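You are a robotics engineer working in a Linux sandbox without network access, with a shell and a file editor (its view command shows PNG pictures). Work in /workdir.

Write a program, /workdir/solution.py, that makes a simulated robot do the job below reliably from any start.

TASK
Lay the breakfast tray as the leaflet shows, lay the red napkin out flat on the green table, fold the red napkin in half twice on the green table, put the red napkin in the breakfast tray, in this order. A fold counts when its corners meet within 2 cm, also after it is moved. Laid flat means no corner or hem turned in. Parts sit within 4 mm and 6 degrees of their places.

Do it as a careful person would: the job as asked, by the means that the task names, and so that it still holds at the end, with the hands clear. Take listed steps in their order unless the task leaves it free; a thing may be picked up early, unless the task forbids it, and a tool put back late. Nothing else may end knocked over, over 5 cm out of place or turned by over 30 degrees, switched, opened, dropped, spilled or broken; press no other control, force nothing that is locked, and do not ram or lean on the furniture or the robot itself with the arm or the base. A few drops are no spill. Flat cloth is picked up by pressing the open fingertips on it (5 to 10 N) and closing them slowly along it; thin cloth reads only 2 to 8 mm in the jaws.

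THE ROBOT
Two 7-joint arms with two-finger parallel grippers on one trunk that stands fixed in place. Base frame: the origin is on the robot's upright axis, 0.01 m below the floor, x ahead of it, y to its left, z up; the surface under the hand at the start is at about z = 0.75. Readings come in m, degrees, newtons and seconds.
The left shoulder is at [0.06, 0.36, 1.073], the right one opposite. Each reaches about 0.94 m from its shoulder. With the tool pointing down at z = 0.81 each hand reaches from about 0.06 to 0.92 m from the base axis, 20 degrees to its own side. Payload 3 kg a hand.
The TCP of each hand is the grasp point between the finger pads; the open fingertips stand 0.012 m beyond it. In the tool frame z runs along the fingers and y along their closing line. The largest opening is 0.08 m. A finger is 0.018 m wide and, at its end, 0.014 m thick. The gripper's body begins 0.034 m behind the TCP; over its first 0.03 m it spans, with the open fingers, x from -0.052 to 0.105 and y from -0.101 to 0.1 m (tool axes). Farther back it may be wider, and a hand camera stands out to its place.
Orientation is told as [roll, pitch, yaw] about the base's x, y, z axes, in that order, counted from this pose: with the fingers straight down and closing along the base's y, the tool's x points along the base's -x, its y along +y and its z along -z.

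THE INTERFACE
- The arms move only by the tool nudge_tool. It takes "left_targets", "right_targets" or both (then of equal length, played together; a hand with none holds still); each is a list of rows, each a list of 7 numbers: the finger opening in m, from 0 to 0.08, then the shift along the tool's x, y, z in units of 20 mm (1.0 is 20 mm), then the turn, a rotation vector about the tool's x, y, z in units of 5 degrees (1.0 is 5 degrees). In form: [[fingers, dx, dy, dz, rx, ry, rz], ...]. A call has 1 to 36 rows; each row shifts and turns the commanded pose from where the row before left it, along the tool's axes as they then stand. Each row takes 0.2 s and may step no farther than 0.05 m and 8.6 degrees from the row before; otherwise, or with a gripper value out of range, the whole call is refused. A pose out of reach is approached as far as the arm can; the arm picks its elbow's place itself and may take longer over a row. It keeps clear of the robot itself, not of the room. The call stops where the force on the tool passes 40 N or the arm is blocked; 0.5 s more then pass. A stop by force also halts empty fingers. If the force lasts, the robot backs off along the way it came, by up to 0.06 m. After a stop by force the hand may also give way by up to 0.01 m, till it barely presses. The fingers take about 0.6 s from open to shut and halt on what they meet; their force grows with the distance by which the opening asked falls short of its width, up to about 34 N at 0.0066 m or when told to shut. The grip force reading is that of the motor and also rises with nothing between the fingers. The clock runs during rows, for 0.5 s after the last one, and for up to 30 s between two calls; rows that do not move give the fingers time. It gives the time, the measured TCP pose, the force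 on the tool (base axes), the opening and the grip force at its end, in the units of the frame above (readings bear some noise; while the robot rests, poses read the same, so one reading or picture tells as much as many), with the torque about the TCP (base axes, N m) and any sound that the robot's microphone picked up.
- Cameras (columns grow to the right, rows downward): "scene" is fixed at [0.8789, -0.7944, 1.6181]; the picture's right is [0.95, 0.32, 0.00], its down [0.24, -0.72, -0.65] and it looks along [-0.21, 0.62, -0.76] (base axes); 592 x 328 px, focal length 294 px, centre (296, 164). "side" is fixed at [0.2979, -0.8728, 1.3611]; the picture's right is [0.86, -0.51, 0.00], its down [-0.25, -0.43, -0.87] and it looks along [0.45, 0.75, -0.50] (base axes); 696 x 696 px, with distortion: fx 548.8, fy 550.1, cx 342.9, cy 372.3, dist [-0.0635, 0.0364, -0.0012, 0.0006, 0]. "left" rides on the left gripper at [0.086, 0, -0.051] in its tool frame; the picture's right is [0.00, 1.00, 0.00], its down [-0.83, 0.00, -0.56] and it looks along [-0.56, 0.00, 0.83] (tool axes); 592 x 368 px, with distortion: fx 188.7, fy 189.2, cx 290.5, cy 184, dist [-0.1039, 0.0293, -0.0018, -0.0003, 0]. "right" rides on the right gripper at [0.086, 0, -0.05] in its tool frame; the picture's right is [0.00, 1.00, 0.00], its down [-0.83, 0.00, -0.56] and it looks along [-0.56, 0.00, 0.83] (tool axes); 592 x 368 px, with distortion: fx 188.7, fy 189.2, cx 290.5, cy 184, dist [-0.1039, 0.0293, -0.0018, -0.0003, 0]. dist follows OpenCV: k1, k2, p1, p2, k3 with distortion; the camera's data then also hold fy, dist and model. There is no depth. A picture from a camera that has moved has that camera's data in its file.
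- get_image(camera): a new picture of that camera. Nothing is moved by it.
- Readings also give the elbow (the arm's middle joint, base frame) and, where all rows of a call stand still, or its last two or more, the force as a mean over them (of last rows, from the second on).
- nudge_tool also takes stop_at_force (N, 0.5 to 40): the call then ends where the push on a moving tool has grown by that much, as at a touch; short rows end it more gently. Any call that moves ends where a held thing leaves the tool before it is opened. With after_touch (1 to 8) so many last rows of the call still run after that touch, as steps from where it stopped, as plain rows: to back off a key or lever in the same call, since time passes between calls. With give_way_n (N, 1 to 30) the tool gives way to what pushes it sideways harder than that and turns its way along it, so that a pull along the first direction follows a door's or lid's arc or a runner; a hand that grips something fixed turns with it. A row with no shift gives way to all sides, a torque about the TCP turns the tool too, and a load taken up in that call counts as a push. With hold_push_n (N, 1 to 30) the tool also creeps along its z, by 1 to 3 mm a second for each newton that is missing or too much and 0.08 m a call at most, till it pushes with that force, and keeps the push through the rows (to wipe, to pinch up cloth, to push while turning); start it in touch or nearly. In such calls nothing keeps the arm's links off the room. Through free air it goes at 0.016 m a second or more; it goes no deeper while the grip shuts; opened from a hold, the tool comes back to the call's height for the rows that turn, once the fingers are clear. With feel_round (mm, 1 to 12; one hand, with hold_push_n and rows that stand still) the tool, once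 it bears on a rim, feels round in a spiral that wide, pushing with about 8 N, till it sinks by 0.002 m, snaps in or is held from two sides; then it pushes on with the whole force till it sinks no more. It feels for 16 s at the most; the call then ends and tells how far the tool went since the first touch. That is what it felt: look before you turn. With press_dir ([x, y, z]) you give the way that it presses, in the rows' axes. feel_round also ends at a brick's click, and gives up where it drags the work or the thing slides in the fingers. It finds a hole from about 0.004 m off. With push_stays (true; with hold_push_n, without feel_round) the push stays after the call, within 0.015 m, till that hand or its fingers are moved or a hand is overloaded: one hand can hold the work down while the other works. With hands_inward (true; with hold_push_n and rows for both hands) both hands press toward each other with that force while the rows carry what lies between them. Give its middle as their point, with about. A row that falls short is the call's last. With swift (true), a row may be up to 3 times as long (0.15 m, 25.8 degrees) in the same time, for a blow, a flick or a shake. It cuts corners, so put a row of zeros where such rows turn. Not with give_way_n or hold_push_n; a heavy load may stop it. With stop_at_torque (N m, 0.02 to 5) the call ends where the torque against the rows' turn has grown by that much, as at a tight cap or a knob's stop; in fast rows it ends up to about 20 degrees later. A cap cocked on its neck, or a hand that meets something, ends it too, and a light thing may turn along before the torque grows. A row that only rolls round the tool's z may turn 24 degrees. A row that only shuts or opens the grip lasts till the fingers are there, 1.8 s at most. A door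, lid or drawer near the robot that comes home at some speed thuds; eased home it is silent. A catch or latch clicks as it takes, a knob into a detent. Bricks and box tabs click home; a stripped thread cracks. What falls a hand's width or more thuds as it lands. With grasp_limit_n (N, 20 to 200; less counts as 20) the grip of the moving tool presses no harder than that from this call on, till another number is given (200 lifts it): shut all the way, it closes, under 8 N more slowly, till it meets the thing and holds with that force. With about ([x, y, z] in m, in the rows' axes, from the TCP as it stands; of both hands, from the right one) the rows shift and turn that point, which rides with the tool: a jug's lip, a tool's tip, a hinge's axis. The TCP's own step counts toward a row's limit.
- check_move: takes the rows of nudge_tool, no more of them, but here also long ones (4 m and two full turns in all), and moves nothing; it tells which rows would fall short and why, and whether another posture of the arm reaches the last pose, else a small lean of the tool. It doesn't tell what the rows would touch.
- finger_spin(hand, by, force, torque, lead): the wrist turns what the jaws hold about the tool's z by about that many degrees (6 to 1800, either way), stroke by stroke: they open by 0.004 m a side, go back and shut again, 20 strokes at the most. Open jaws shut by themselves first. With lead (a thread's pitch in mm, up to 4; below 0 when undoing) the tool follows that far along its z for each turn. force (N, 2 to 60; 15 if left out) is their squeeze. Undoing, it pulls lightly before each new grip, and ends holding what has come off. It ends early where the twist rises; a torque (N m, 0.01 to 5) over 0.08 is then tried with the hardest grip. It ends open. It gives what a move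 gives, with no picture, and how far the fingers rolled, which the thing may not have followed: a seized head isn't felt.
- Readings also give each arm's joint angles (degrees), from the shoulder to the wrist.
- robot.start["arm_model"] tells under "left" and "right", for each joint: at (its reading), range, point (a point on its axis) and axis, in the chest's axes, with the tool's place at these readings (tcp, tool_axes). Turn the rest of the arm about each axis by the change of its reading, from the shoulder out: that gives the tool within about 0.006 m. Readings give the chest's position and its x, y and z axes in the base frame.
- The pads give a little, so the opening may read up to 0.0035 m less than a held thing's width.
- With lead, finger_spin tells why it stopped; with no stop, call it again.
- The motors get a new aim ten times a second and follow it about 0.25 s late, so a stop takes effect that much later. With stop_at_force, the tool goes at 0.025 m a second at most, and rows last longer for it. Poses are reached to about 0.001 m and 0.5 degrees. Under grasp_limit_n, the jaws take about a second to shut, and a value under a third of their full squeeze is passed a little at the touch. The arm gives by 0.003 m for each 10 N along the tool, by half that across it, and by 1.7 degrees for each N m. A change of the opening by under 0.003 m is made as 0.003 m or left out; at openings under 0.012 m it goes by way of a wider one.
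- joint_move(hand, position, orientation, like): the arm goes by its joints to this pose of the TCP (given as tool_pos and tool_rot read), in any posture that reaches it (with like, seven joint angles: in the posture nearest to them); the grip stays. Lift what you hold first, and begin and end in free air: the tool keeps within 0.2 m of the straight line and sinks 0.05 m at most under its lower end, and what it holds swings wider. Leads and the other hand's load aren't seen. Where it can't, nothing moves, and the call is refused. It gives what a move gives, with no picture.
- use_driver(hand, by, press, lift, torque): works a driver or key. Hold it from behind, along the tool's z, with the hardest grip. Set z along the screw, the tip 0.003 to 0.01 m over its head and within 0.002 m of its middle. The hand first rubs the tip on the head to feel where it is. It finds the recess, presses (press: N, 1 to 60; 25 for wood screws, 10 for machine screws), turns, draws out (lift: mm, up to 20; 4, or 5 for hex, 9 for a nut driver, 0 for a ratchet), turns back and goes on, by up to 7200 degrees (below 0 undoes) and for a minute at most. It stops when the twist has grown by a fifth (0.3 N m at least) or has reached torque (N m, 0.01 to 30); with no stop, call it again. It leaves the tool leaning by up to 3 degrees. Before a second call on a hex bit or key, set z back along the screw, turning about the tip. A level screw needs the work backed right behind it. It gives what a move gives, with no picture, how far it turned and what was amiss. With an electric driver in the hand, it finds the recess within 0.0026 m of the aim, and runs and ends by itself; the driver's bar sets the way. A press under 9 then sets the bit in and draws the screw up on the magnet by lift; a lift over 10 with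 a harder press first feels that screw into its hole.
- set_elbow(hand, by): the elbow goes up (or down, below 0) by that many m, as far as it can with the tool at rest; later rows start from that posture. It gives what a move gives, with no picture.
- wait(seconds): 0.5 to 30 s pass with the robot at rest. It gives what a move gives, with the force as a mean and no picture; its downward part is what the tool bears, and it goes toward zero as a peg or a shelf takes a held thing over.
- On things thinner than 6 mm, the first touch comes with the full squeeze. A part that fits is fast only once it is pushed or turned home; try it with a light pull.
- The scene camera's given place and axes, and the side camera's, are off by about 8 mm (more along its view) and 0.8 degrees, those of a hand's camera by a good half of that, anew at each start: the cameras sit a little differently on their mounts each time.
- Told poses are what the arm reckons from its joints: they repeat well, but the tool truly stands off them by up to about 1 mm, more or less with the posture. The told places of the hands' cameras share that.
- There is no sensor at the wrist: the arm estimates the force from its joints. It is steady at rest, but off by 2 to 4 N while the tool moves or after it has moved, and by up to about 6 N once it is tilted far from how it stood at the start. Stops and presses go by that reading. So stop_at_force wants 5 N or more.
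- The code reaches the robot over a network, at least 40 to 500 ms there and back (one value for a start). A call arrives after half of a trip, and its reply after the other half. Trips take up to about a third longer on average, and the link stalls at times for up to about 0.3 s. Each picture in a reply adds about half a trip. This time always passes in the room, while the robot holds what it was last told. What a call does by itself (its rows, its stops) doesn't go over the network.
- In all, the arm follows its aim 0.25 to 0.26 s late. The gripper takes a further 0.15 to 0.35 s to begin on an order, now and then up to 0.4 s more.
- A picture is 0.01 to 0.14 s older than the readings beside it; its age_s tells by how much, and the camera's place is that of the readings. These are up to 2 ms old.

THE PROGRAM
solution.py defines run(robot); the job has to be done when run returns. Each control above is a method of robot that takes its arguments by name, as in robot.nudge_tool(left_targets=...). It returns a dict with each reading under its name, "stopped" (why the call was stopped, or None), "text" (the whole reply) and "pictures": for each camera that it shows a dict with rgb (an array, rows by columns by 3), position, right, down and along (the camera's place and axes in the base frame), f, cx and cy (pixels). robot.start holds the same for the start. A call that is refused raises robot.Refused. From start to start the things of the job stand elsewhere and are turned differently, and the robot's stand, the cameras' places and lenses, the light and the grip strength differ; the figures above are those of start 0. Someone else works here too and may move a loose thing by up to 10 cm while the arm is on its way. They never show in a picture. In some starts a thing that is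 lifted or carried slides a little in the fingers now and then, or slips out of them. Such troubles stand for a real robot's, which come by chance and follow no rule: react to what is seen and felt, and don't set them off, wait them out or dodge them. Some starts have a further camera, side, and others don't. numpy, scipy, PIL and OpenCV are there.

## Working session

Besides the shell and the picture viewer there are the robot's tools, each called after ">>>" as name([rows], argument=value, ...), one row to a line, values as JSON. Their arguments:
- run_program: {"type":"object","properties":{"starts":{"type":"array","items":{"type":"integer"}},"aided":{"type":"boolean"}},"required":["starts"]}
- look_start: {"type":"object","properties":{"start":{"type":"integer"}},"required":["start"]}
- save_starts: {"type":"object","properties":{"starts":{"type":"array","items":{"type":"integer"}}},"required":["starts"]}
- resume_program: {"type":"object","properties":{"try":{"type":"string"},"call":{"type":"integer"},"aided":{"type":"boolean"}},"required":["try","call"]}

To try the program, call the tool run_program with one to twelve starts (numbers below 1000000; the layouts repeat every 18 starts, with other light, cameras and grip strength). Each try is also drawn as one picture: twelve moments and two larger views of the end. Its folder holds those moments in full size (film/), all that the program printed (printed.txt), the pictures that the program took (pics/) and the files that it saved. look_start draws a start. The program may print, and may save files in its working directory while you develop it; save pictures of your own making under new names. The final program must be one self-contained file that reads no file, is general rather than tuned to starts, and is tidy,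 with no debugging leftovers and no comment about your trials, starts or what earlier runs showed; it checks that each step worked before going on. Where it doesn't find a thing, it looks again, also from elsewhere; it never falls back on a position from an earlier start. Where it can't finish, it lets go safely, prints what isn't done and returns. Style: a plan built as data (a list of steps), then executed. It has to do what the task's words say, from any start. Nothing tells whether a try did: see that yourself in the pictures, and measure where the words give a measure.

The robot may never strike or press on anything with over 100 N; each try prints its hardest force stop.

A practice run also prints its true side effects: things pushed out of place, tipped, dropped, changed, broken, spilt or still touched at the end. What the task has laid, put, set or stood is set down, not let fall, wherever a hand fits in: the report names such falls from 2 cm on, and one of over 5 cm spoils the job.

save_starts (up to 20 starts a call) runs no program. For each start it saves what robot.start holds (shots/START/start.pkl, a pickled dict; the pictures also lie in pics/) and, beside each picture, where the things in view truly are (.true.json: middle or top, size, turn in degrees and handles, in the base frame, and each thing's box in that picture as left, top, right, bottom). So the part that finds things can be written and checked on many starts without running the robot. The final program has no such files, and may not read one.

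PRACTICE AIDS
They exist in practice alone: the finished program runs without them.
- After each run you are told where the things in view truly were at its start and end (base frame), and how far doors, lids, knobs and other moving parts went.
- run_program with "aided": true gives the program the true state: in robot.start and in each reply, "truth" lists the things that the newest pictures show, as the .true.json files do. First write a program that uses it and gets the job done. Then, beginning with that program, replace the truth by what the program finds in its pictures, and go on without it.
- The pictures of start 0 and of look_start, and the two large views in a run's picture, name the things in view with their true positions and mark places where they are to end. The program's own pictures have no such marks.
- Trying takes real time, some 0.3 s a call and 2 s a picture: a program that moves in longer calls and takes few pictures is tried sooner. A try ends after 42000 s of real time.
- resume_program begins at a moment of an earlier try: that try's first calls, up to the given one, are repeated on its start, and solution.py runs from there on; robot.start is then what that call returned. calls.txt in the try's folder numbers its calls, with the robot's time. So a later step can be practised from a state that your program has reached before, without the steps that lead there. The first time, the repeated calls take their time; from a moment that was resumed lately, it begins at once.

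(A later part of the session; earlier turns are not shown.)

```bash
cd /workdir && grep "\] K" runs/119*/log.txt; cat src/10_base.py src/50_arms.py
```

```text
[3 1s] K [ 0.5    -0.5    -0.7071] [ 0.5    -0.5    -0.7071] []
[4 6s] K grip up [19.2, -12.5, 6.9, 146.4, 2.2, 46.0, -65.6]
[11 6s] K 0.24 [(0, " meet the robot's body/ no clea"), (0, " meet the robot's body/ no clea"), (30, '(1 is at the shoulder)/ no clea'), (40, '(1 is at the shoulder)/ another')]
[25 6s] K 0.3 [(50, '(1 is at the shoulder)/ no clea'), (40, '(1 is at the shoulder)/ no clea'), (40, " meet the robot's body/ no clea"), (50, " meet the robot's body/ another")]
[26 19s] K grip2 up [7.2, -13.2, 18.9, 146.3, 6.0, 46.2, 42.0]
[35 19s] K 0.24 [(0, " meet the robot's body/ no clea"), (0, " meet the robot's body/ no clea"), (30, '(1 is at the shoulder)/ no clea'), (60, " meet the robot's body/ no clea")]
[48 19s] K 0.3 [(30, " meet the robot's body/ another"), (40, '(1 is at the shoulder)/ no clea'), (40, '(1 is at the shoulder)/ no clea'), (75, '')]
[51 42s] K grip out [-88.4, 29.0, 114.8, 144.7, -33.3, 53.2, -38.9]
[55 42s] K 0.24 [(0, " meet the robot's body/ no clea"), (0, 'pose from this posture/ no clea'), (0, " meet the robot's body/ another"), (0, '(1 is at the shoulder)/ another')]
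[70 42s] K 0.3 [(60, " meet the robot's body/ no clea"), (40, '(1 is at the shoulder)/ no clea'), (40, " meet the robot's body/ no clea"), (50, " meet the robot's body/ another")]
[73 58s] K grip2 out [-77.6, 44.7, 106.8, 142.7, -48.8, 63.8, 82.1]
[77 58s] K 0.24 [(0, '(1 is at the shoulder)/ no clea'), (0, '(1 is at the shoulder)/ no clea'), (0, '(1 is at the shoulder)/ another'), (0, '(1 is at the shoulder)/ another')]
[87 58s] K 0.3 [(0, '(1 is at the shoulder)/ another'), (0, '(1 is at the shoulder)/ another'), (40, '(1 is at the shoulder)/ no clea'), (75, '')]
"""Lay the breakfast tray, then spread the napkin, fold it twice and put it in the tray.

The job is the list PLAN at the end of this file. Lengths are in metres and angles in degrees.
A tool pose is [x, y, z, roll, pitch, yaw] as the robot reads it; a frame is a 4 x 4 matrix.
"""
from collections import namedtuple
from contextlib import suppress
from copy import copy
from functools import cached_property
from itertools import combinations, islice, product

import cv2
import numpy as np
from scipy import ndimage
from scipy.optimize import least_squares
from scipy.spatial.distance import cdist
from scipy.spatial.transform import Rotation

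HANDS = ("left", "right")
UP = np.array([0.0, 0.0, 1.0])


class Setback(Exception):
    """An attempt did not work out; the step may be tried again."""


class Blocked(Setback):
    """An arm did not get where it was sent."""


class Undone(Setback):
    """The napkin has to be laid out afresh."""


# ---------------------------------------------------------------- geometry

def norm(v):
    return np.linalg.norm(v, axis=-1)


def unit(v):
    return v / np.maximum(norm(v), 1e-12)[..., None]


def heading(angle):
    """The level unit vector that points that many degrees left of the base's x."""
    return np.array([np.cos(np.radians(angle)), np.sin(np.radians(angle)), 0.0])


def bearing(v):
    return np.degrees(np.arctan2(v[1], v[0]))


def wrapped(angle, middle=0.0, period=360.0):
    return (angle - middle + period / 2) % period - period / 2 + middle


def angle_between(a, b):
    return np.degrees(np.arccos(np.clip(np.sum(unit(a) * unit(b), -1), -1, 1)))


def frame(rotation, origin):
    result = np.eye(4)
    result[:3, :3], result[:3, 3] = rotation, origin
    return result


def level_frame(origin, yaw=0.0, tilt=0.0):
    """A frame whose z leans by tilt toward the heading yaw."""
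    return frame(Rotation.from_euler("yz", [tilt, yaw], degrees=True).as_matrix(), origin)


def shifted(start, by):
    """The frame moved by by[:3] and turned about its own origin by the rotation vector by[3:]."""
    turn = cv2.Rodrigues(np.radians(np.asarray(by[3:6], float)))[0]
    return frame(turn @ start[:3, :3], start[:3, 3] + by[:3])


def inverse(f):
    return frame(f[:3, :3].T, -f[:3, :3].T @ f[:3, 3])


def placed(f, points):
    return np.asarray(points, float) @ f[:3, :3].T + f[:3, 3]


def pose(position, yaw=0.0, lean=0.0, roll=0.0):
    """A tool pose. A positive lean tips the hand about its closing line, camera side up."""
    return np.array([*position, roll, lean, yaw], float)


def raised(p, by):
    result = np.array(p, float)
    result[2] += by
    return result


def at_height(p, z):
    return raised(p, z - p[2])


POINTING_DOWN = np.diag([-1.0, 1.0, -1.0])


def tool_frame(p):
    return frame(Rotation.from_euler("xyz", p[3:], degrees=True).as_matrix() @ POINTING_DOWN, p[:3])


def tool_pose(f):
    return np.r_[f[:3, 3], Rotation.from_matrix(f[:3, :3] @ POINTING_DOWN).as_euler("xyz", degrees=True)]


def tipped(p, toward, angle):
    """The tool pose with its fingers swung by this angle from straight down toward a level direction."""
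    return tool_pose(shifted(tool_frame(p), np.r_[0, 0, 0, angle * unit(np.cross(toward, UP))]))


def carried(p, motion):
    """The tool pose after a level motion, given as a frame."""
    return np.r_[placed(motion, p[:3]), p[3:5], p[5] + bearing(motion[:, 0])]


def box(xs, ys, zs, spacing=1.0):
    """A lattice of points that fills the box with these ranges."""
    axes = [np.linspace(a, b, int(abs(b - a) / spacing) + 2) for a, b in (xs, ys, zs)]
    return np.array(list(product(*axes)))


def circle(radius, z, count):
    """Points and counter-clockwise tangents of a level circle round the z axis."""
    a = np.linspace(0, 2 * np.pi, count, endpoint=False)
    return (np.c_[radius * np.cos(a), radius * np.sin(a), np.full(count, z)],
            np.c_[-np.sin(a), np.cos(a), np.zeros(count)])


# ---------------------------------------------------------------- moving the arms

ROW_TIME, MAX_ROWS = 0.2, 36
SIDE = {"left": 1.0, "right": -1.0}
MIRROR = {hand: np.diag([1, side, 1, 1]) for hand, side in SIDE.items()}
MIDDLE_YAW = {"left": -60.0, "right": 60.0}
WRIST_BEHIND_TCP, WRIST_OFFSET, WRIST_REACH = 0.207, 0.088, (0.235, 0.705)
# A posture is the range in which the elbow stands outward of the line to the hand, and joint angles like it.
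ELBOW_UP, ELBOW_OUT = ((-0.03, 0.06), [5, 10, 5, 105, 0, 70]), ((0.08, 0.25), [-55, 35, 85, 105, -35, 80])
SQUEEZE = 21


def other(hand):
    return HANDS[1 - HANDS.index(hand)]


class Arms:
    """Moves the tools through poses given in the base frame, and takes the hands' pictures."""

    def __init__(self, robot):
        self.robot = robot
        self.state = robot.wait(seconds=0.5)
        self.aim = {hand: self.measured(hand) for hand in HANDS}
        self.gap = {hand: self.opening(hand) for hand in HANDS}
        self.mount = {}
        for hand in HANDS:
            picture = robot.get_image(camera=hand)["pictures"][hand]
            self.mount[hand] = Mount(inverse(tool_frame(self.aim[hand])) @ camera_frame(picture))
        chest = frame(np.array(self.state["chest axes"]).T, self.state["chest position"])
        self.shoulder = {"left": placed(chest, [0.06, 0.36, 0]), "right": placed(chest, [0.06, -0.36, 0])}

    def measured(self, hand):
        return self.unwound(hand, np.r_[self.state[hand + "_tool_pos"], self.state[hand + "_tool_rot"]])

    def opening(self, hand):
        return float(np.clip(self.state[hand + "_finger_gap"], 0, OPEN))

    def shut(self, hand):
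        """Shut the fingers gently; gives the width of what is between them."""
        self.jaws({hand: 0.0}, grasp_limit_n=SQUEEZE)
        return self.opening(hand)

    def force(self, hand):
        return np.array(self.state[hand + "_force"], float)

    @staticmethod
    def unwound(hand, p):
        """The pose with its yaw counted the way round that this wrist can turn."""
        return np.r_[p[:5], wrapped(p[5], MIDDLE_YAW[hand])]

    def outward(self, hand, p):
        """The level line from the shoulder to this point or pose."""
        return at_height(p[:3] - self.shoulder[hand], 0)

    def ease(self, hand, p):
        """About how far the pose lies within the arm's range; below zero it is out of reach."""
        tool = tool_frame(p)
        pointing = tool[:3, 2]
        flange = tool[:3, 3] - WRIST_BEHIND_TCP * pointing - self.shoulder[hand]
        outward = unit(flange - (flange @ pointing) * pointing)
        stretch = norm(flange - WRIST_OFFSET * outward)
        twist = np.degrees(np.arctan2(tool[:3, 1] @ outward, -tool[:3, 0] @ outward))
        twist = abs(wrapped(twist + 45 * np.sign(MIDDLE_YAW[hand])))
        forearm = np.degrees(np.arccos(np.clip((stretch ** 2 + 0.0476) / (0.786 * stretch), -1, 1)))
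        bend = angle_between(flange - WRIST_OFFSET * outward, pointing) - forearm - 12
        return min(stretch - WRIST_REACH[0], WRIST_REACH[1] - stretch, (145 - twist) / 500, (bend + 22) / 500)

    def wrist_frame(self, hand, p):
        flange = placed(tool_frame(p), [0, 0, -WRIST_BEHIND_TCP])
        return level_frame(flange, bearing(flange - self.shoulder[hand])) @ MIRROR[hand]

    def gap_between(self, poses):
        """About how far the hands and the forearms stay apart in these poses."""
        hands = [placed(tool_frame(p), HAND_BODY) for p in poses.values()]
        forearms = [placed(self.wrist_frame(hand, p), FOREARM)[:, :2] for hand, p in poses.items()]
        return min(cdist(*hands).min(), cdist(*forearms).min() - 2 * FOREARM_RADIUS)

    def elbow_outward(self, hand):
        outward = SIDE[hand] * heading(bearing(self.outward(hand, self.aim[hand])) + 90)
        return (self.state[hand + "_elbow"] - self.shoulder[hand]) @ outward

    def set_elbow(self, hand, posture):
        """Undo the drift of the elbow, so that the forearms keep apart; the tool ends where it is."""
        (least, most), joints = posture
        if not least < self.elbow_outward(hand) < most:
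            self.swing(hand, self.aim[hand], joints)

    def swing(self, hand, p, joints):
        """Go to the pose by the joints, into a posture like this one, if the robot can."""
        with suppress(self.robot.Refused):
            self.state = self.robot.joint_move(hand=hand, position=p[:3].tolist(), orientation=p[3:].tolist(),
                                               like=joints + [self.state[hand + "_joint angles"][6]])
            self.aim[hand] = self.measured(hand)

    def raise_elbows(self):
        """With the tools at rest, raise an elbow that has sunk toward the other arm."""
        for hand in HANDS:
            if self.elbow_outward(hand) < -0.08:
                with suppress(self.robot.Refused):
                    self.state = self.robot.set_elbow(hand=hand, by=0.2)
                    self.aim[hand] = self.measured(hand)

    def steps(self, paths, speed):
        """For each hand, its aim and then one pose a row along its path; the hands keep time."""
        stops = {hand: [self.aim[hand]] + [self.unwound(hand, p) for p in path] for hand, path in paths.items()}
        legs = np.array([np.diff(way, axis=0) for way in stops.values()])
        rows = np.maximum(norm(legs[..., :3]) / (speed * ROW_TIME), abs(legs[..., 3:]).sum(-1) / 8.4)
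        counts = np.maximum(np.ceil(rows.max(axis=0) - 1e-6), 1).astype(int)
        return {hand: np.vstack([way[0]] + [np.linspace(a, b, n + 1)[1:] for a, b, n in zip(way, way[1:], counts)])
                for hand, way in stops.items()}

    def rows(self, hand, poses):
        frames = [tool_frame(p) for p in poses]
        changes = [inverse(a) @ b for a, b in zip(frames, frames[1:])]
        return [np.r_[self.gap[hand], change[:3, 3] / 0.02,
                      Rotation.from_matrix(change[:3, :3]).as_rotvec(degrees=True) / 5].tolist()
                for change in changes]

    def can_follow(self, paths):
        targets = {}
        for hand, poses in self.steps(paths, 0.24).items():
            some = np.unique(np.linspace(0, len(poses) - 1, MAX_ROWS).round().astype(int))
            targets[hand + "_targets"] = self.rows(hand, poses[some])
        return "would fall short" not in self.robot.check_move(**targets)["text"]

    def follow(self, paths, speed, **options):
        """Play the paths; gives why the robot stopped on the way, or None. A small shortfall is made good."""
        steps = self.steps(paths, speed)
        for first in range(0, len(next(iter(steps.values()))) - 1, MAX_ROWS):
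            chunk = {hand: poses[first:first + MAX_ROWS + 1] for hand, poses in steps.items()}
            short = self.play(chunk, options)
            if short and not self.state["stopped"] and all(norm((self.aim[hand] - poses[-1])[:3]) < 0.06
                                                           for hand, poses in chunk.items()):
                short = self.play(self.steps({hand: poses[-1:] for hand, poses in chunk.items()}, 0.05), options)
            if self.state["stopped"] or short:
                return self.state["stopped"] or "the arm fell short"
        return None

    def play(self, steps, options):
        """Make one call of these steps; tells whether an arm fell short."""
        self.state = self.robot.nudge_tool(
            **{hand + "_targets": self.rows(hand, poses) for hand, poses in steps.items()}, **options)
        arrived = [self.take_aim(hand, poses) for hand, poses in steps.items()]
        return not all(arrived) and "out of reach" in self.state["text"]

    def take_aim(self, hand, poses):
        """Keep track of the commanded pose after a call; tells whether the tool got to the last pose."""
        now = self.measured(hand)
        miss = now - poses[-1]
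        close = norm(miss[:3]) < 0.003 and norm(miss[3:]) < 1.5 and not self.state["stopped"]
        self.aim[hand] = poses[-1] + (0.15 if close else 1.0) * miss
        return norm(miss[:3]) < 0.012 and norm(miss[3:]) < 5

    def move(self, paths, speed=0.24, **options):
        stopped = self.follow(paths, speed, **options)
        if stopped:
            raise Blocked(stopped)

    def go(self, hand, *poses, speed=0.24):
        self.move({hand: poses}, speed)

    def touch(self, hand, goal, force=6, speed=0.012):
        """Move toward the goal till the tool meets something; tells whether it did."""
        return self.follow({hand: [goal]}, speed, stop_at_force=force) is not None

    def jaws(self, gaps, rows=1, pause=0, slides=None, **options):
        """After a pause of rows, bring the fingers of these hands to these openings over so many rows,
        while the hands slide that far along their closing lines."""
        targets = {}
        for hand, gap in gaps.items():
            table = np.zeros((pause + rows, 7))
            table[:, 0] = np.r_[[self.gap[hand]] * pause, np.linspace(self.opening(hand), gap, rows + 1)[1:]]
            table[pause:, 2] = slides[hand] / rows / 0.02 if slides else 0
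            targets[hand + "_targets"] = table.tolist()
        self.state = self.robot.nudge_tool(**targets, **options)
        self.gap.update(gaps)
        self.aim.update({hand: self.measured(hand) for hand in slides or ()})

    def rest(self, seconds):
        self.state = self.robot.wait(seconds=seconds)

    def look(self, hand):
        return View(self.robot.get_image(camera=hand)["pictures"][hand], self.mount[hand], self.opening(hand))
```

```bash
cd /workdir && cat src/80_cloth.py src/85_lift.py
```

```text
# ---------------------------------------------------------------- seeing the napkin

NAPKIN, DIAGONAL = 0.368, 0.52
EDGE_STEP = 0.002
SQUARE_ENOUGH = 0.3

# A corner's sides are the directions in which the outline leaves it: onward and backward.
# Its squareness, from 0 to 1, is how much it looks like one of the napkin's own corners lying flat.
Corner = namedtuple("Corner", "point sides squareness")
# A quadrangle's corners are front left, back left, back right and front right; each side follows its corner.
# Its tips are the outline's farthest points toward them. The outline strays that far from its sides,
# and by its bluntness from its corners.
Quadrangle = namedtuple("Quadrangle", "corners sides tips stray bluntness")


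def line_through(points):
    middle = points.mean(axis=0)
    direction = np.linalg.svd(points - middle, full_matrices=False)[2][0]
    return middle, direction * np.sign(direction @ (points[-1] - points[0]))


def crossing(first, second):
    """Where two lines meet, each a point and a direction."""
    (a, along_a), (b, along_b) = first, second
    return a + along_a * np.linalg.lstsq(np.c_[along_a, -along_b], b - a, rcond=None)[0][0]


class Sheet:
    """The napkin's outline as it shows from above."""

    def __init__(self, bench, views, height=0.0):
        surface = shifted(bench.table, [0, 0, height + 0.002, 0, 0, 0])
        self.views = views
        self.chart = chart = Chart(views, surface, bench.table_half + 0.05, 0.002)
        red = chart.opened(chart.closest["red"] & ~chart.bare, 0.002)
        blurred = chart.closest["wood"] & (chart.distance_to(chart.bare) < 0.007) & (chart.distance_to(red) < 0.007)
        found = patches(ndimage.binary_fill_holes(~chart.opened(~(red | blurred), 0.004)))
        if not found or found[0].sum() * chart.cell ** 2 < 0.05 * NAPKIN ** 2:
            raise Setback("the napkin is not in view")
        self.mask = found[0]
        self.openness = self.mask.sum() * (chart.cell / NAPKIN) ** 2
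        self.middle = at_height(chart.points[self.mask].mean(axis=0), bench.top)
        self.edge = self.sharpened(self.traced())
        self.depth = chart.depth_in(self.mask)
        shade = np.log(chart.rgb[..., 0] + 10)
        self.creases = abs(cv2.GaussianBlur(shade, (0, 0), 1) - cv2.GaussianBlur(shade, (0, 0), 2))
        angles = angle_between(*(np.roll(self.edge, k, axis=0) - self.edge for k in (14, -14)))
        peaks = (angles == ndimage.minimum_filter1d(angles, 21, mode="wrap")) & (angles < 150)
        corners = [self.corner_at(k) for k in np.flatnonzero(peaks)]
        self.corners = [c for c in corners if np.cross(*c.sides)[2] > 0]

    def traced(self):
        """Evenly spaced points counter-clockwise round the mask."""
        cells = cv2.findContours(self.mask.astype(np.uint8), cv2.RETR_EXTERNAL, cv2.CHAIN_APPROX_NONE)[0][0]
        loop = ndimage.gaussian_filter1d(self.chart.point(cells[:, 0, ::-1]), 1, axis=0, mode="wrap")
        run = np.r_[0, np.cumsum(norm(np.diff(loop, axis=0)))]
        return np.array([np.interp(np.arange(0, run[-1], EDGE_STEP), run, c) for c in loop.T]).T

    def sharpened(self, edge):
        """The outline moved to where the colour is midway between the napkin's and that of the ground."""
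        out = np.cross(unit(np.roll(edge, -2, axis=0) - np.roll(edge, 2, axis=0)), UP)
        across = edge[:, None] + out[:, None] * np.linspace(-0.0075, 0.0075, 16)[:, None]
        r, g, _ = sample(self.chart.rgb, self.chart.cells(across)[..., ::-1]).T
        redness = (r - g) / (r + g + 10)
        share = np.clip((redness - redness[-1] + 0.005) / (abs(redness[0] - redness[-1]) + 0.01), 0, 1)
        return edge + out * 0.016 * (share.mean(axis=0)[:, None] - 0.5)

    def corner_at(self, k):
        """The corner at this point of the outline, judged near its tip and, as that may be bent, farther off."""
        near = (norm(self.chart.points - self.edge[k]) < 0.08) & (self.depth > 0.009)
        roughness = max(np.percentile(self.creases[near], 95) - 0.015, 0) if near.any() else 0.1
        readings = []
        for first, last, trust in ((4, 24, 1.0), (18, 42, 0.75)):
            runs = [self.edge[(k + way * np.arange(first, last)) % len(self.edge)] for way in (1, -1)]
            lines = [line_through(run) for run in runs]
            meeting, sides = crossing(*lines), np.array([along for _, along in lines])
            waviness = max(norm(np.cross(run - middle, along)).max() for run, (middle, along) in zip(runs, lines))
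            flaws = [(angle_between(*sides) - 90) / 18, norm(meeting - self.edge[k]) / (first * EDGE_STEP),
                     waviness / 0.006, roughness / 0.025]
            squareness = trust * np.exp(-norm(flaws) ** 2)
            if squareness > SQUARE_ENOUGH or not readings:
                readings.append(Corner(meeting if squareness > SQUARE_ENOUGH else self.edge[k], sides, squareness))
        return max(readings, key=lambda corner: corner.squareness)

    def quadrangle(self, facing):
        """The four-sided figure closest to the outline, with its front about toward this heading."""
        rough, _ = self.chart.rectangle(self.mask)
        rough = level_frame(rough[:3, 3], wrapped(bearing(rough[:, 0]), facing, 90))
        tips = [(placed(inverse(rough), self.edge) @ heading(way)).argmax() for way in (45, 135, 225, 315)]
        starts, ends, strays = [], [], []
        for first, last in zip(tips, np.roll(tips, -1)):
            side = np.roll(self.edge, -first, axis=0)[8:max((last - first) % len(self.edge) - 8, 12)]
            middle, along = line_through(side)
            out = np.cross(along, UP)
            offsets = (side - middle) @ out
            starts.append((middle + out * np.median(offsets[:20]), along))
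            ends.append((middle + out * np.median(offsets[-20:]), along))
            strays.append(abs(offsets).max())
        corners = np.array([crossing(starts[k], ends[k - 1]) for k in range(4)])
        return Quadrangle(corners, norm(np.roll(corners, -1, axis=0) - corners), self.edge[tips], max(strays),
                          cdist(corners, self.edge).min(axis=1))

    def pinch_site(self, point, yaw, gap):
        """The place nearest to the point where both open fingertips stand on the cloth, or None."""
        sites = point + square_of_shifts(0.09, 0.002)
        footprint = box((-0.011, 0.011), (-gap / 2 - 0.013, gap / 2 + 0.013), (0, 0), 0.05)[::2]
        depths = self.chart.read(self.depth, sites[:, None] + placed(level_frame([0, 0, 0], yaw), footprint))
        sites = sites[depths.min(axis=1) > 0.003]
        return sites[norm(sites - point).argmin()] if len(sites) else None


def is_rectangle(quadrangle, length, width, tolerance):
    return max(quadrangle.stray, *abs(quadrangle.sides - [length, width] * 2)) < tolerance


def is_flat(sheet, leeway=0.003):
    """Whether the napkin lies at its full size, with straight hems and no corner turned in.

    A corner that curls up still covers its place in a slanting view, and looks less blunt than it is.
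    """
    corners, sides, _, stray, bluntness = sheet.quadrangle(0)
    spans = (sides[:2] + sides[2:]) / 2
    curls_up = sheet.chart.read(sheet.chart.count["red"], corners + 0.006 * unit(sheet.middle - corners)) > 0
    flaws = [NAPKIN - 0.002 - spans.mean(), NAPKIN - 0.005 - spans.min(), stray - 0.009,
             *bluntness - np.where(curls_up, 0.008, 0.0105)]
    return max(flaws) < leeway


def find_napkin(bench):
    for standpoints in STANDPOINTS:
        views = bench.look_around(standpoints)
        with suppress(Setback):
            return Sheet(bench, views).middle
    raise Setback("the napkin is nowhere to be seen")


def look_at_napkin(bench):
    """Look down from both sides on where the napkin was last; if it isn't there, find it and look again."""
    arms = bench.arms
    arms.gap.update(dict.fromkeys(HANDS, OPEN))
    yaw = bearing(bench.table[:, 0])
    for _ in range(3):
        expected = find_napkin(bench) if bench.napkin is None else bench.napkin
        bench.napkin = None
        arms.raise_elbows()
        above = np.r_[np.clip(expected[:2], (0.4, -0.13), (0.66, 0.16)), bench.top + 0.36]
        bench.travel({hand: bench.reaching(hand, above + 0.19 * side * heading(yaw + 90), yaw - 90 * side)
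                      for hand, side in SIDE.items()})
        sheet = Sheet(bench, [arms.look(hand) for hand in HANDS])
        bench.napkin = sheet.middle
        if norm(sheet.middle - expected) < 0.12:
            return sheet
    raise Setback("the napkin does not stay where it is")


# ---------------------------------------------------------------- holding the napkin

# How far from its shoulder a hand works: high over the table, down on it, and there with room to spare.
HIGH_RANGE, LOW_RANGE, EASY_RANGE = (0.27, 0.88), (0.38, 0.82), (0.39, 0.78)
ARMS_APART, LEAST_SPAN = 0.018, 0.19
CLOTH_READS, ONE_LAYER_READS, STALLED_READS = (0.001, 0.02), 0.00255, 0.008
SPLAY = 0.02
PINCH_PUSH, RESTING_PUSH = 9, 5

# A pinch's pose is that of the open fingers on the cloth. As they shut, the one on the tool's
# +y or -y side may keep its place: then still is 1 or -1, else 0. It reads within a range once it holds.
Pinch = namedtuple("Pinch", "pose gap still reads", defaults=[0, CLOTH_READS])
# How cloth is laid down: how long and wide it lies, how far the hands go while it sinks, how high they end,
# by what angle their fingers trail, and how they are to stand about its middle when they take it next.
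Drape = namedtuple("Drape", "length width run height trail next_stances")


def face_to_face(distance, yaw):
    """The stance of two hands that face each other, the left one with this yaw."""
    return {hand: pose(-side * distance / 2 * heading(yaw), yaw + 90 - 90 * side) for hand, side in SIDE.items()}


def side_by_side(ahead):
    """The stance of two hands that hold a hem."""
    return {hand: pose([ahead, 0.14 * side, 0]) for hand, side in SIDE.items()}


def find_lanes(bench, stance, drape, facings):
    """Places to end a lay in, each after how tight it is there for the cloth and for hands that stand like this.

    The roomiest come first; above a tightness of 1, something hardly fits.
    """
    def off(mask):
        return chart.read(-chart.depth_in(mask), ends, 1)

    def least(margin, offsets):
        """For each end, the least that the margin comes to at these offsets from it."""
        cells = np.round(offsets @ bench.table[:3, :2] / (3 * chart.cell)).astype(int)
        shape = np.zeros([2 * abs(cells).max() + 1] * 2, np.uint8)
        shape[tuple(cells.T + abs(cells).max())] = 1
        return cv2.erode(margin.astype(np.float32), shape, borderType=cv2.BORDER_REPLICATE)

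    chart = bench.chart
    bench.note_heights()
    ends = chart.point(np.moveaxis(np.indices(np.array(chart.bare.shape) // 3 + 20), 0, -1) * 3 - 30)
    on_table, off_wall = 1.5 * (bench.within_edges(ends) - 0.03), 2 * bench.before_wall(ends) - 0.02
    off_things, off_tall_things, off_leaflet = (off(bench.heights[0] > height) for height in (0.003, 0.03, 0.16))
    off_loose_things = off((bench.fixed > 0) & (chart.distance_to(bench.on_tray | bench.tall) > 0.03))
    stations = [(stance, 0, LOW_RANGE, 0.02), (stance, drape.run, HIGH_RANGE, 0.08)]
    stations += [(poses, drape.length / 2 - 0.015, EASY_RANGE, 0.01) for poses in drape.next_stances]
    lanes = []
    for facing in facings:
        lane, forward = level_frame([0, 0, 0], facing), level_frame([0, 0, 0], wrapped(facing, 0, 180))
        across = (-drape.width / 2, drape.width / 2)
        lying, swept = (placed(lane, box((0.015 - length, 0.015), across, (0, 0), 0.03))
                        for length in (drape.length, drape.run + 0.03))
        margins = [least(on_table, lying), least(off_things, lying) - 0.01, least(off_loose_things, swept) - 0.025,
                   least(off_tall_things, swept) + 0.02]
        for (poses, back, (near, far), leeway), hand in product(stations, HANDS):
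            if hand in poses:
                tool = level_frame(-back * heading(facing)) @ forward @ tool_frame(poses[hand])
                stretch = norm((ends + tool[:3, 3] - bench.arms.shoulder[hand])[..., :2])
                body = placed(tool, HAND_BODY)
                wrist = placed(level_frame(tool[:3, 3], -20 * SIDE[hand]) @ MIRROR[hand], UNDER_WRIST)
                margins += [stretch - near, 1.5 * (far - stretch), least(off_tall_things, body) + leeway,
                            least(off_leaflet, wrist) + 2 * leeway - 0.03, least(off_wall, body)]
        tightness = np.exp(-np.array(margins) / 0.015).sum(axis=0)
        tightness += 6 * (ends[..., 1] - drape.length / 2 * lane[1, 0]) ** 2
        for _ in range(3):
            end = ends.reshape(-1, 3)[tightness.argmin()]
            lane = np.r_[end[:2], drape.height, facing, drape.trail]
            middle = level_frame(end - (drape.length / 2 - 0.015) * heading(facing)) @ forward
            gaps = [bench.arms.gap_between({hand: carried(p, middle) for hand, p in poses.items()})
                    for poses in (stance, *drape.next_stances) if len(poses) == 2]
            lanes.append((tightness.min() + np.exp((ARMS_APART - np.array(gaps)) / 0.01).sum(), lane))
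            tightness[norm(ends - end) < 0.025] = np.inf
    return sorted(lanes, key=lambda option: option[0])


def ways_to_lay(bench, stance, drape, facings):
    """Lanes with their drapes, the best first. A long run is worth some tightness: it opens curled corners."""
    drapes = [(cost, drape._replace(run=drape.length + more)) for cost, more in ((0, 0.13), (0.5, 0.08), (1.5, 0.03))]
    options = [(tightness + cost, lane, drape) for cost, drape in drapes
               for tightness, lane in find_lanes(bench, stance, drape, facings)]
    return [option[1:] for option in sorted(options, key=lambda option: option[0])]


def behind(place, back, height):
    return np.r_[place[:2] - back * heading(place[3])[:2], height, place[3:]]


def descent(lane, drape):
    """The places that the hands pass as they lay cloth down in this lane."""
    return [behind(lane, drape.run, drape.length + 0.025), behind(lane, drape.run - 0.01, drape.length + 0.003),
            behind(lane, drape.length - 0.03, drape.length - 0.04), behind(lane, 0.02, drape.height + 0.005), lane]


class Lift:
    """Pinches that are led as one. A place tells where their middle is: [x, y, height, heading, trail]."""

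    def __init__(self, bench, pinches, facing):
        self.bench, self.arms, self.pinches = bench, bench.arms, pinches
        poses = {hand: p + np.r_[still * gap / 2 * heading(p[5] + 90), 0, 0, 0]
                 for hand, (p, gap, still, _) in pinches.items()}
        middle = np.mean([p[:3] for p in poses.values()], axis=0)
        self.place = np.r_[middle - UP * bench.top, facing, 0]
        self.offsets = {hand: carried(p, inverse(level_frame(middle, facing))) for hand, p in poses.items()}
        self.way_in = {hand: [raised(pinch.pose, 0.1), pinch.pose] for hand, pinch in pinches.items()}

    def stance(self):
        """The hands' poses about their middle when they stand side by side."""
        about_turn = level_frame([0, 0, 0], self.place[3] - wrapped(self.place[3], 0, 180))
        return {hand: carried(p, about_turn) for hand, p in self.offsets.items()}

    def poses(self, place):
        motion = level_frame(place[:3] + UP * self.bench.top, place[3])
        poses = {hand: carried(p, motion) for hand, p in self.offsets.items()}
        if place[4]:
            tilt = min(place[4], np.interp(place[2], (0.02, 0.12), (0, 65)))
            return {hand: tipped(p, -heading(place[3]), tilt) for hand, p in poses.items()}
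        return {hand: self.bench.reaching(hand, p[:3], p[5]) for hand, p in poses.items()}

    def paths(self, *places):
        stops = [self.place, *places]
        passed = [self.poses(place) for a, b in zip(stops, stops[1:])
                  for place in np.linspace(a, b, int(max(norm((b - a)[:3]) / 0.1, abs(b - a)[3] / 12)) + 2)[1:]]
        return {hand: [poses[hand] for poses in passed] for hand in self.offsets}

    def lead(self, *places, speed=0.12, **options):
        self.arms.move(self.paths(*places), speed, **options)
        self.place = places[-1]

    def fits(self, *places):
        """Whether the hands have room and the arms keep clear of each other on the way through these places."""
        paths = self.paths(*places)
        passed = [dict(zip(paths, poses)) for poses in zip(*paths.values())]
        return (all(self.bench.room(hand, p) > -0.008 for poses in passed for hand, p in poses.items())
                and all(len(poses) == 1 or self.arms.gap_between(poses) > ARMS_APART for poses in passed))

    def can_pass(self, *places):
        """Whether the robot, too, finds that way possible from the posture that it has now."""
        return self.fits(*places) and self.arms.can_follow({hand: self.way_in[hand] + path
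                                                            for hand, path in self.paths(*places).items()})

    def look_closely(self, sheet):
        """The napkin's outline, measured better from not far above the pinches."""
        self.bench.travel({hand: raised(pinch.pose, 0.15) for hand, pinch in self.pinches.items()})
        return Sheet(self.bench, sheet.views + [self.arms.look(hand) for hand in self.pinches])

    def touch_down(self):
        self.arms.follow({hand: [at_height(self.arms.aim[hand], self.bench.top + FINGERTIP + 0.005)]
                          for hand in self.pinches}, 0.025, stop_at_force=7)

    def get_ready(self, posture):
        """High above the table, turn the hands as the pinches need them and park an idle one.

        Close to its shoulder, an arm presses steadily only with the elbow out.
        """
        bench, arms = self.bench, self.arms
        arms.move({hand: [bench.reaching(hand, arms.aim[hand][:3], self.pinches[hand].pose[5])
                          if hand in self.pinches else bench.parked(hand)] for hand in HANDS})
        for hand, pinch in self.pinches.items():
            arms.set_elbow(hand, posture if norm(arms.outward(hand, pinch.pose)) > 0.42 else ELBOW_OUT)

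    def approach(self):
        """Set the open fingertips on the cloth."""
        self.arms.gap.update({hand: pinch.gap for hand, pinch in self.pinches.items()})
        self.bench.travel({hand: raised(pinch.pose, 0.04) for hand, pinch in self.pinches.items()})
        self.touch_down()

    def bear_down(self):
        self.slide_fingers({hand: pinch.gap for hand, pinch in self.pinches.items()}, 1, 6, hold_push_n=RESTING_PUSH)

    def press_and_slide(self, motions):
        """Set the fingertips on the cloth and take it along as each hand goes through its level motions."""
        arms = self.arms
        self.approach()
        self.bear_down()
        arms.follow({hand: [carried(arms.aim[hand], motion) for motion in way] for hand, way in motions.items()},
                    0.035, hold_push_n=RESTING_PUSH)
        self.rise()

    def slide_fingers(self, gaps, rows, pause, **options):
        """Bring the pressing fingertips to these openings; those that are to keep their place do so."""
        slides = {hand: pinch.still * (self.arms.gap[hand] - gaps[hand]) / 2 for hand, pinch in self.pinches.items()}
        self.arms.jaws(gaps, rows, pause, slides, **options)

    def close(self):
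        """Shut the pressing fingers gently; where they stall on a blunt ridge, squeeze it flat."""
        arms, shut = self.arms, dict.fromkeys(self.pinches, 0.0)
        self.slide_fingers(shut, 12, 7, hold_push_n=PINCH_PUSH, grasp_limit_n=SQUEEZE)
        stalled = {hand: 0.0 for hand in self.pinches if arms.opening(hand) > STALLED_READS}
        for squeeze in (200, SQUEEZE) if stalled else ():
            arms.jaws(stalled, 1, 5, grasp_limit_n=squeeze)
        self.rise(0.008, 0.02)

    def gather(self):
        """Push two layers up into a ridge that stands by itself, and shut the fingers well above its foot.

        Down on the table, they would draw in more of the upper layer than of the lower one.
        """
        self.slide_fingers(dict.fromkeys(self.pinches, 0.022), 8, 7, hold_push_n=PINCH_PUSH, grasp_limit_n=SQUEEZE)
        self.rise(0.017, 0.02)
        self.arms.jaws(dict.fromkeys(self.pinches, 0.0), 4)

    def nip(self):
        """Shut the fingers just clear of the table, so that they take all layers alike by their edges."""
        self.bear_down()
        self.rise(0.0025, 0.02)
        self.arms.jaws(dict.fromkeys(self.pinches, 0.0), 12, grasp_limit_n=SQUEEZE)
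        self.rise(0.008, 0.02)

    def take(self, closing=close):
        """Press the open fingertips on the cloth, close them slowly along it and make sure that they hold it."""
        bench = self.bench
        earlier, bench.tried = bench.tried, bench.tried + [pinch.pose for pinch in self.pinches.values()]
        self.approach()
        closing(self)
        self.way_in = {hand: [] for hand in self.pinches}
        missed = [pinch.pose for hand, pinch in self.pinches.items()
                  if not pinch.reads[0] < self.arms.opening(hand) < pinch.reads[1]]
        if missed:
            bench.tried = earlier + missed
            self.unpinch()
            self.rise()
            raise Setback("the fingers did not catch the napkin")

    def check(self):
        if min(self.arms.opening(hand) for hand in self.pinches) < CLOTH_READS[0]:
            raise Setback("the napkin slipped from the fingers")

    def shake(self, stroke):
        arms = self.arms
        arms.move({hand: [arms.aim[hand] + np.r_[stroke, 0, 0, 0], arms.aim[hand]] * 2 for hand in self.pinches},
                  0.74, swift=True)
        arms.rest(0.7)
        arms.aim.update({hand: arms.measured(hand) for hand in self.pinches})

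    def span(self):
        return norm((self.offsets["left"] - self.offsets["right"])[:2])

    def set_apart(self, span):
        for p in self.offsets.values():
            p[:2] = 0, np.sign(p[1]) * span / 2

    def stretch(self):
        """Move the hands apart till the cloth between them is taut, then ease it a little."""
        least = self.span()
        self.set_apart(max(least, 0.4))
        self.arms.follow(self.paths(self.place), 0.008, stop_at_force=5)
        self.set_apart(max(least, norm((self.arms.measured("left") - self.arms.measured("right"))[:3]) - 0.012))
        self.lead(self.place)

    def lay(self, lane, drape, speed):
        """Let the hanging hem graze the table, then sink while going ahead, so that the cloth trails out flat."""
        start, *onward = descent(lane, drape)
        self.bench.napkin = at_height(behind(lane, drape.length / 2, 0)[:3], self.bench.top)
        self.lead(start, speed=0.2)
        self.arms.rest(1.5)
        self.lead(*onward, speed=speed)

    def unpinch(self):
        """Loosen the fingers, then open them while they press, which smooths their pleat out."""
        self.touch_down()
        self.arms.jaws(dict.fromkeys(self.pinches, 0.012), 2)
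        self.slide_fingers({hand: pinch.gap for hand, pinch in self.pinches.items()}, 10, 5, hold_push_n=RESTING_PUSH)

    def let_go_of_hem(self):
        """Land moving back and inward, which splays the drooping corners; then open, and draw the slack out."""
        spare = min(self.arms.gap_between(self.poses(self.place)) - ARMS_APART, self.span() - LEAST_SPAN)
        self.set_apart(self.span() - np.clip(spare, 0, 2 * SPLAY))
        self.lead(behind(self.place, SPLAY, FINGERTIP + 0.01), speed=0.05)
        self.unpinch()
        lane = level_frame([0, 0, 0], self.place[3])
        pulls = {hand: placed(lane, [2 * SPLAY, np.sign(p[1]) * SPLAY, 0]) for hand, p in self.offsets.items()}
        self.arms.follow({hand: [self.arms.aim[hand] + np.r_[pull, 0, 0, 0]] for hand, pull in pulls.items()}, 0.03,
                         hold_push_n=RESTING_PUSH)

    def push_over(self):
        """Open the fingers and lay the ridge that stood between them over to the front."""
        self.arms.jaws(dict.fromkeys(self.pinches, 0.03), 3)
        self.arms.follow(self.paths(behind(self.place, -0.04, 0.03)), 0.06)
        self.rise()

    def rise(self, height=0.06, speed=0.08):
        self.arms.follow({hand: [raised(self.arms.aim[hand], height)] for hand in self.pinches}, speed)
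```

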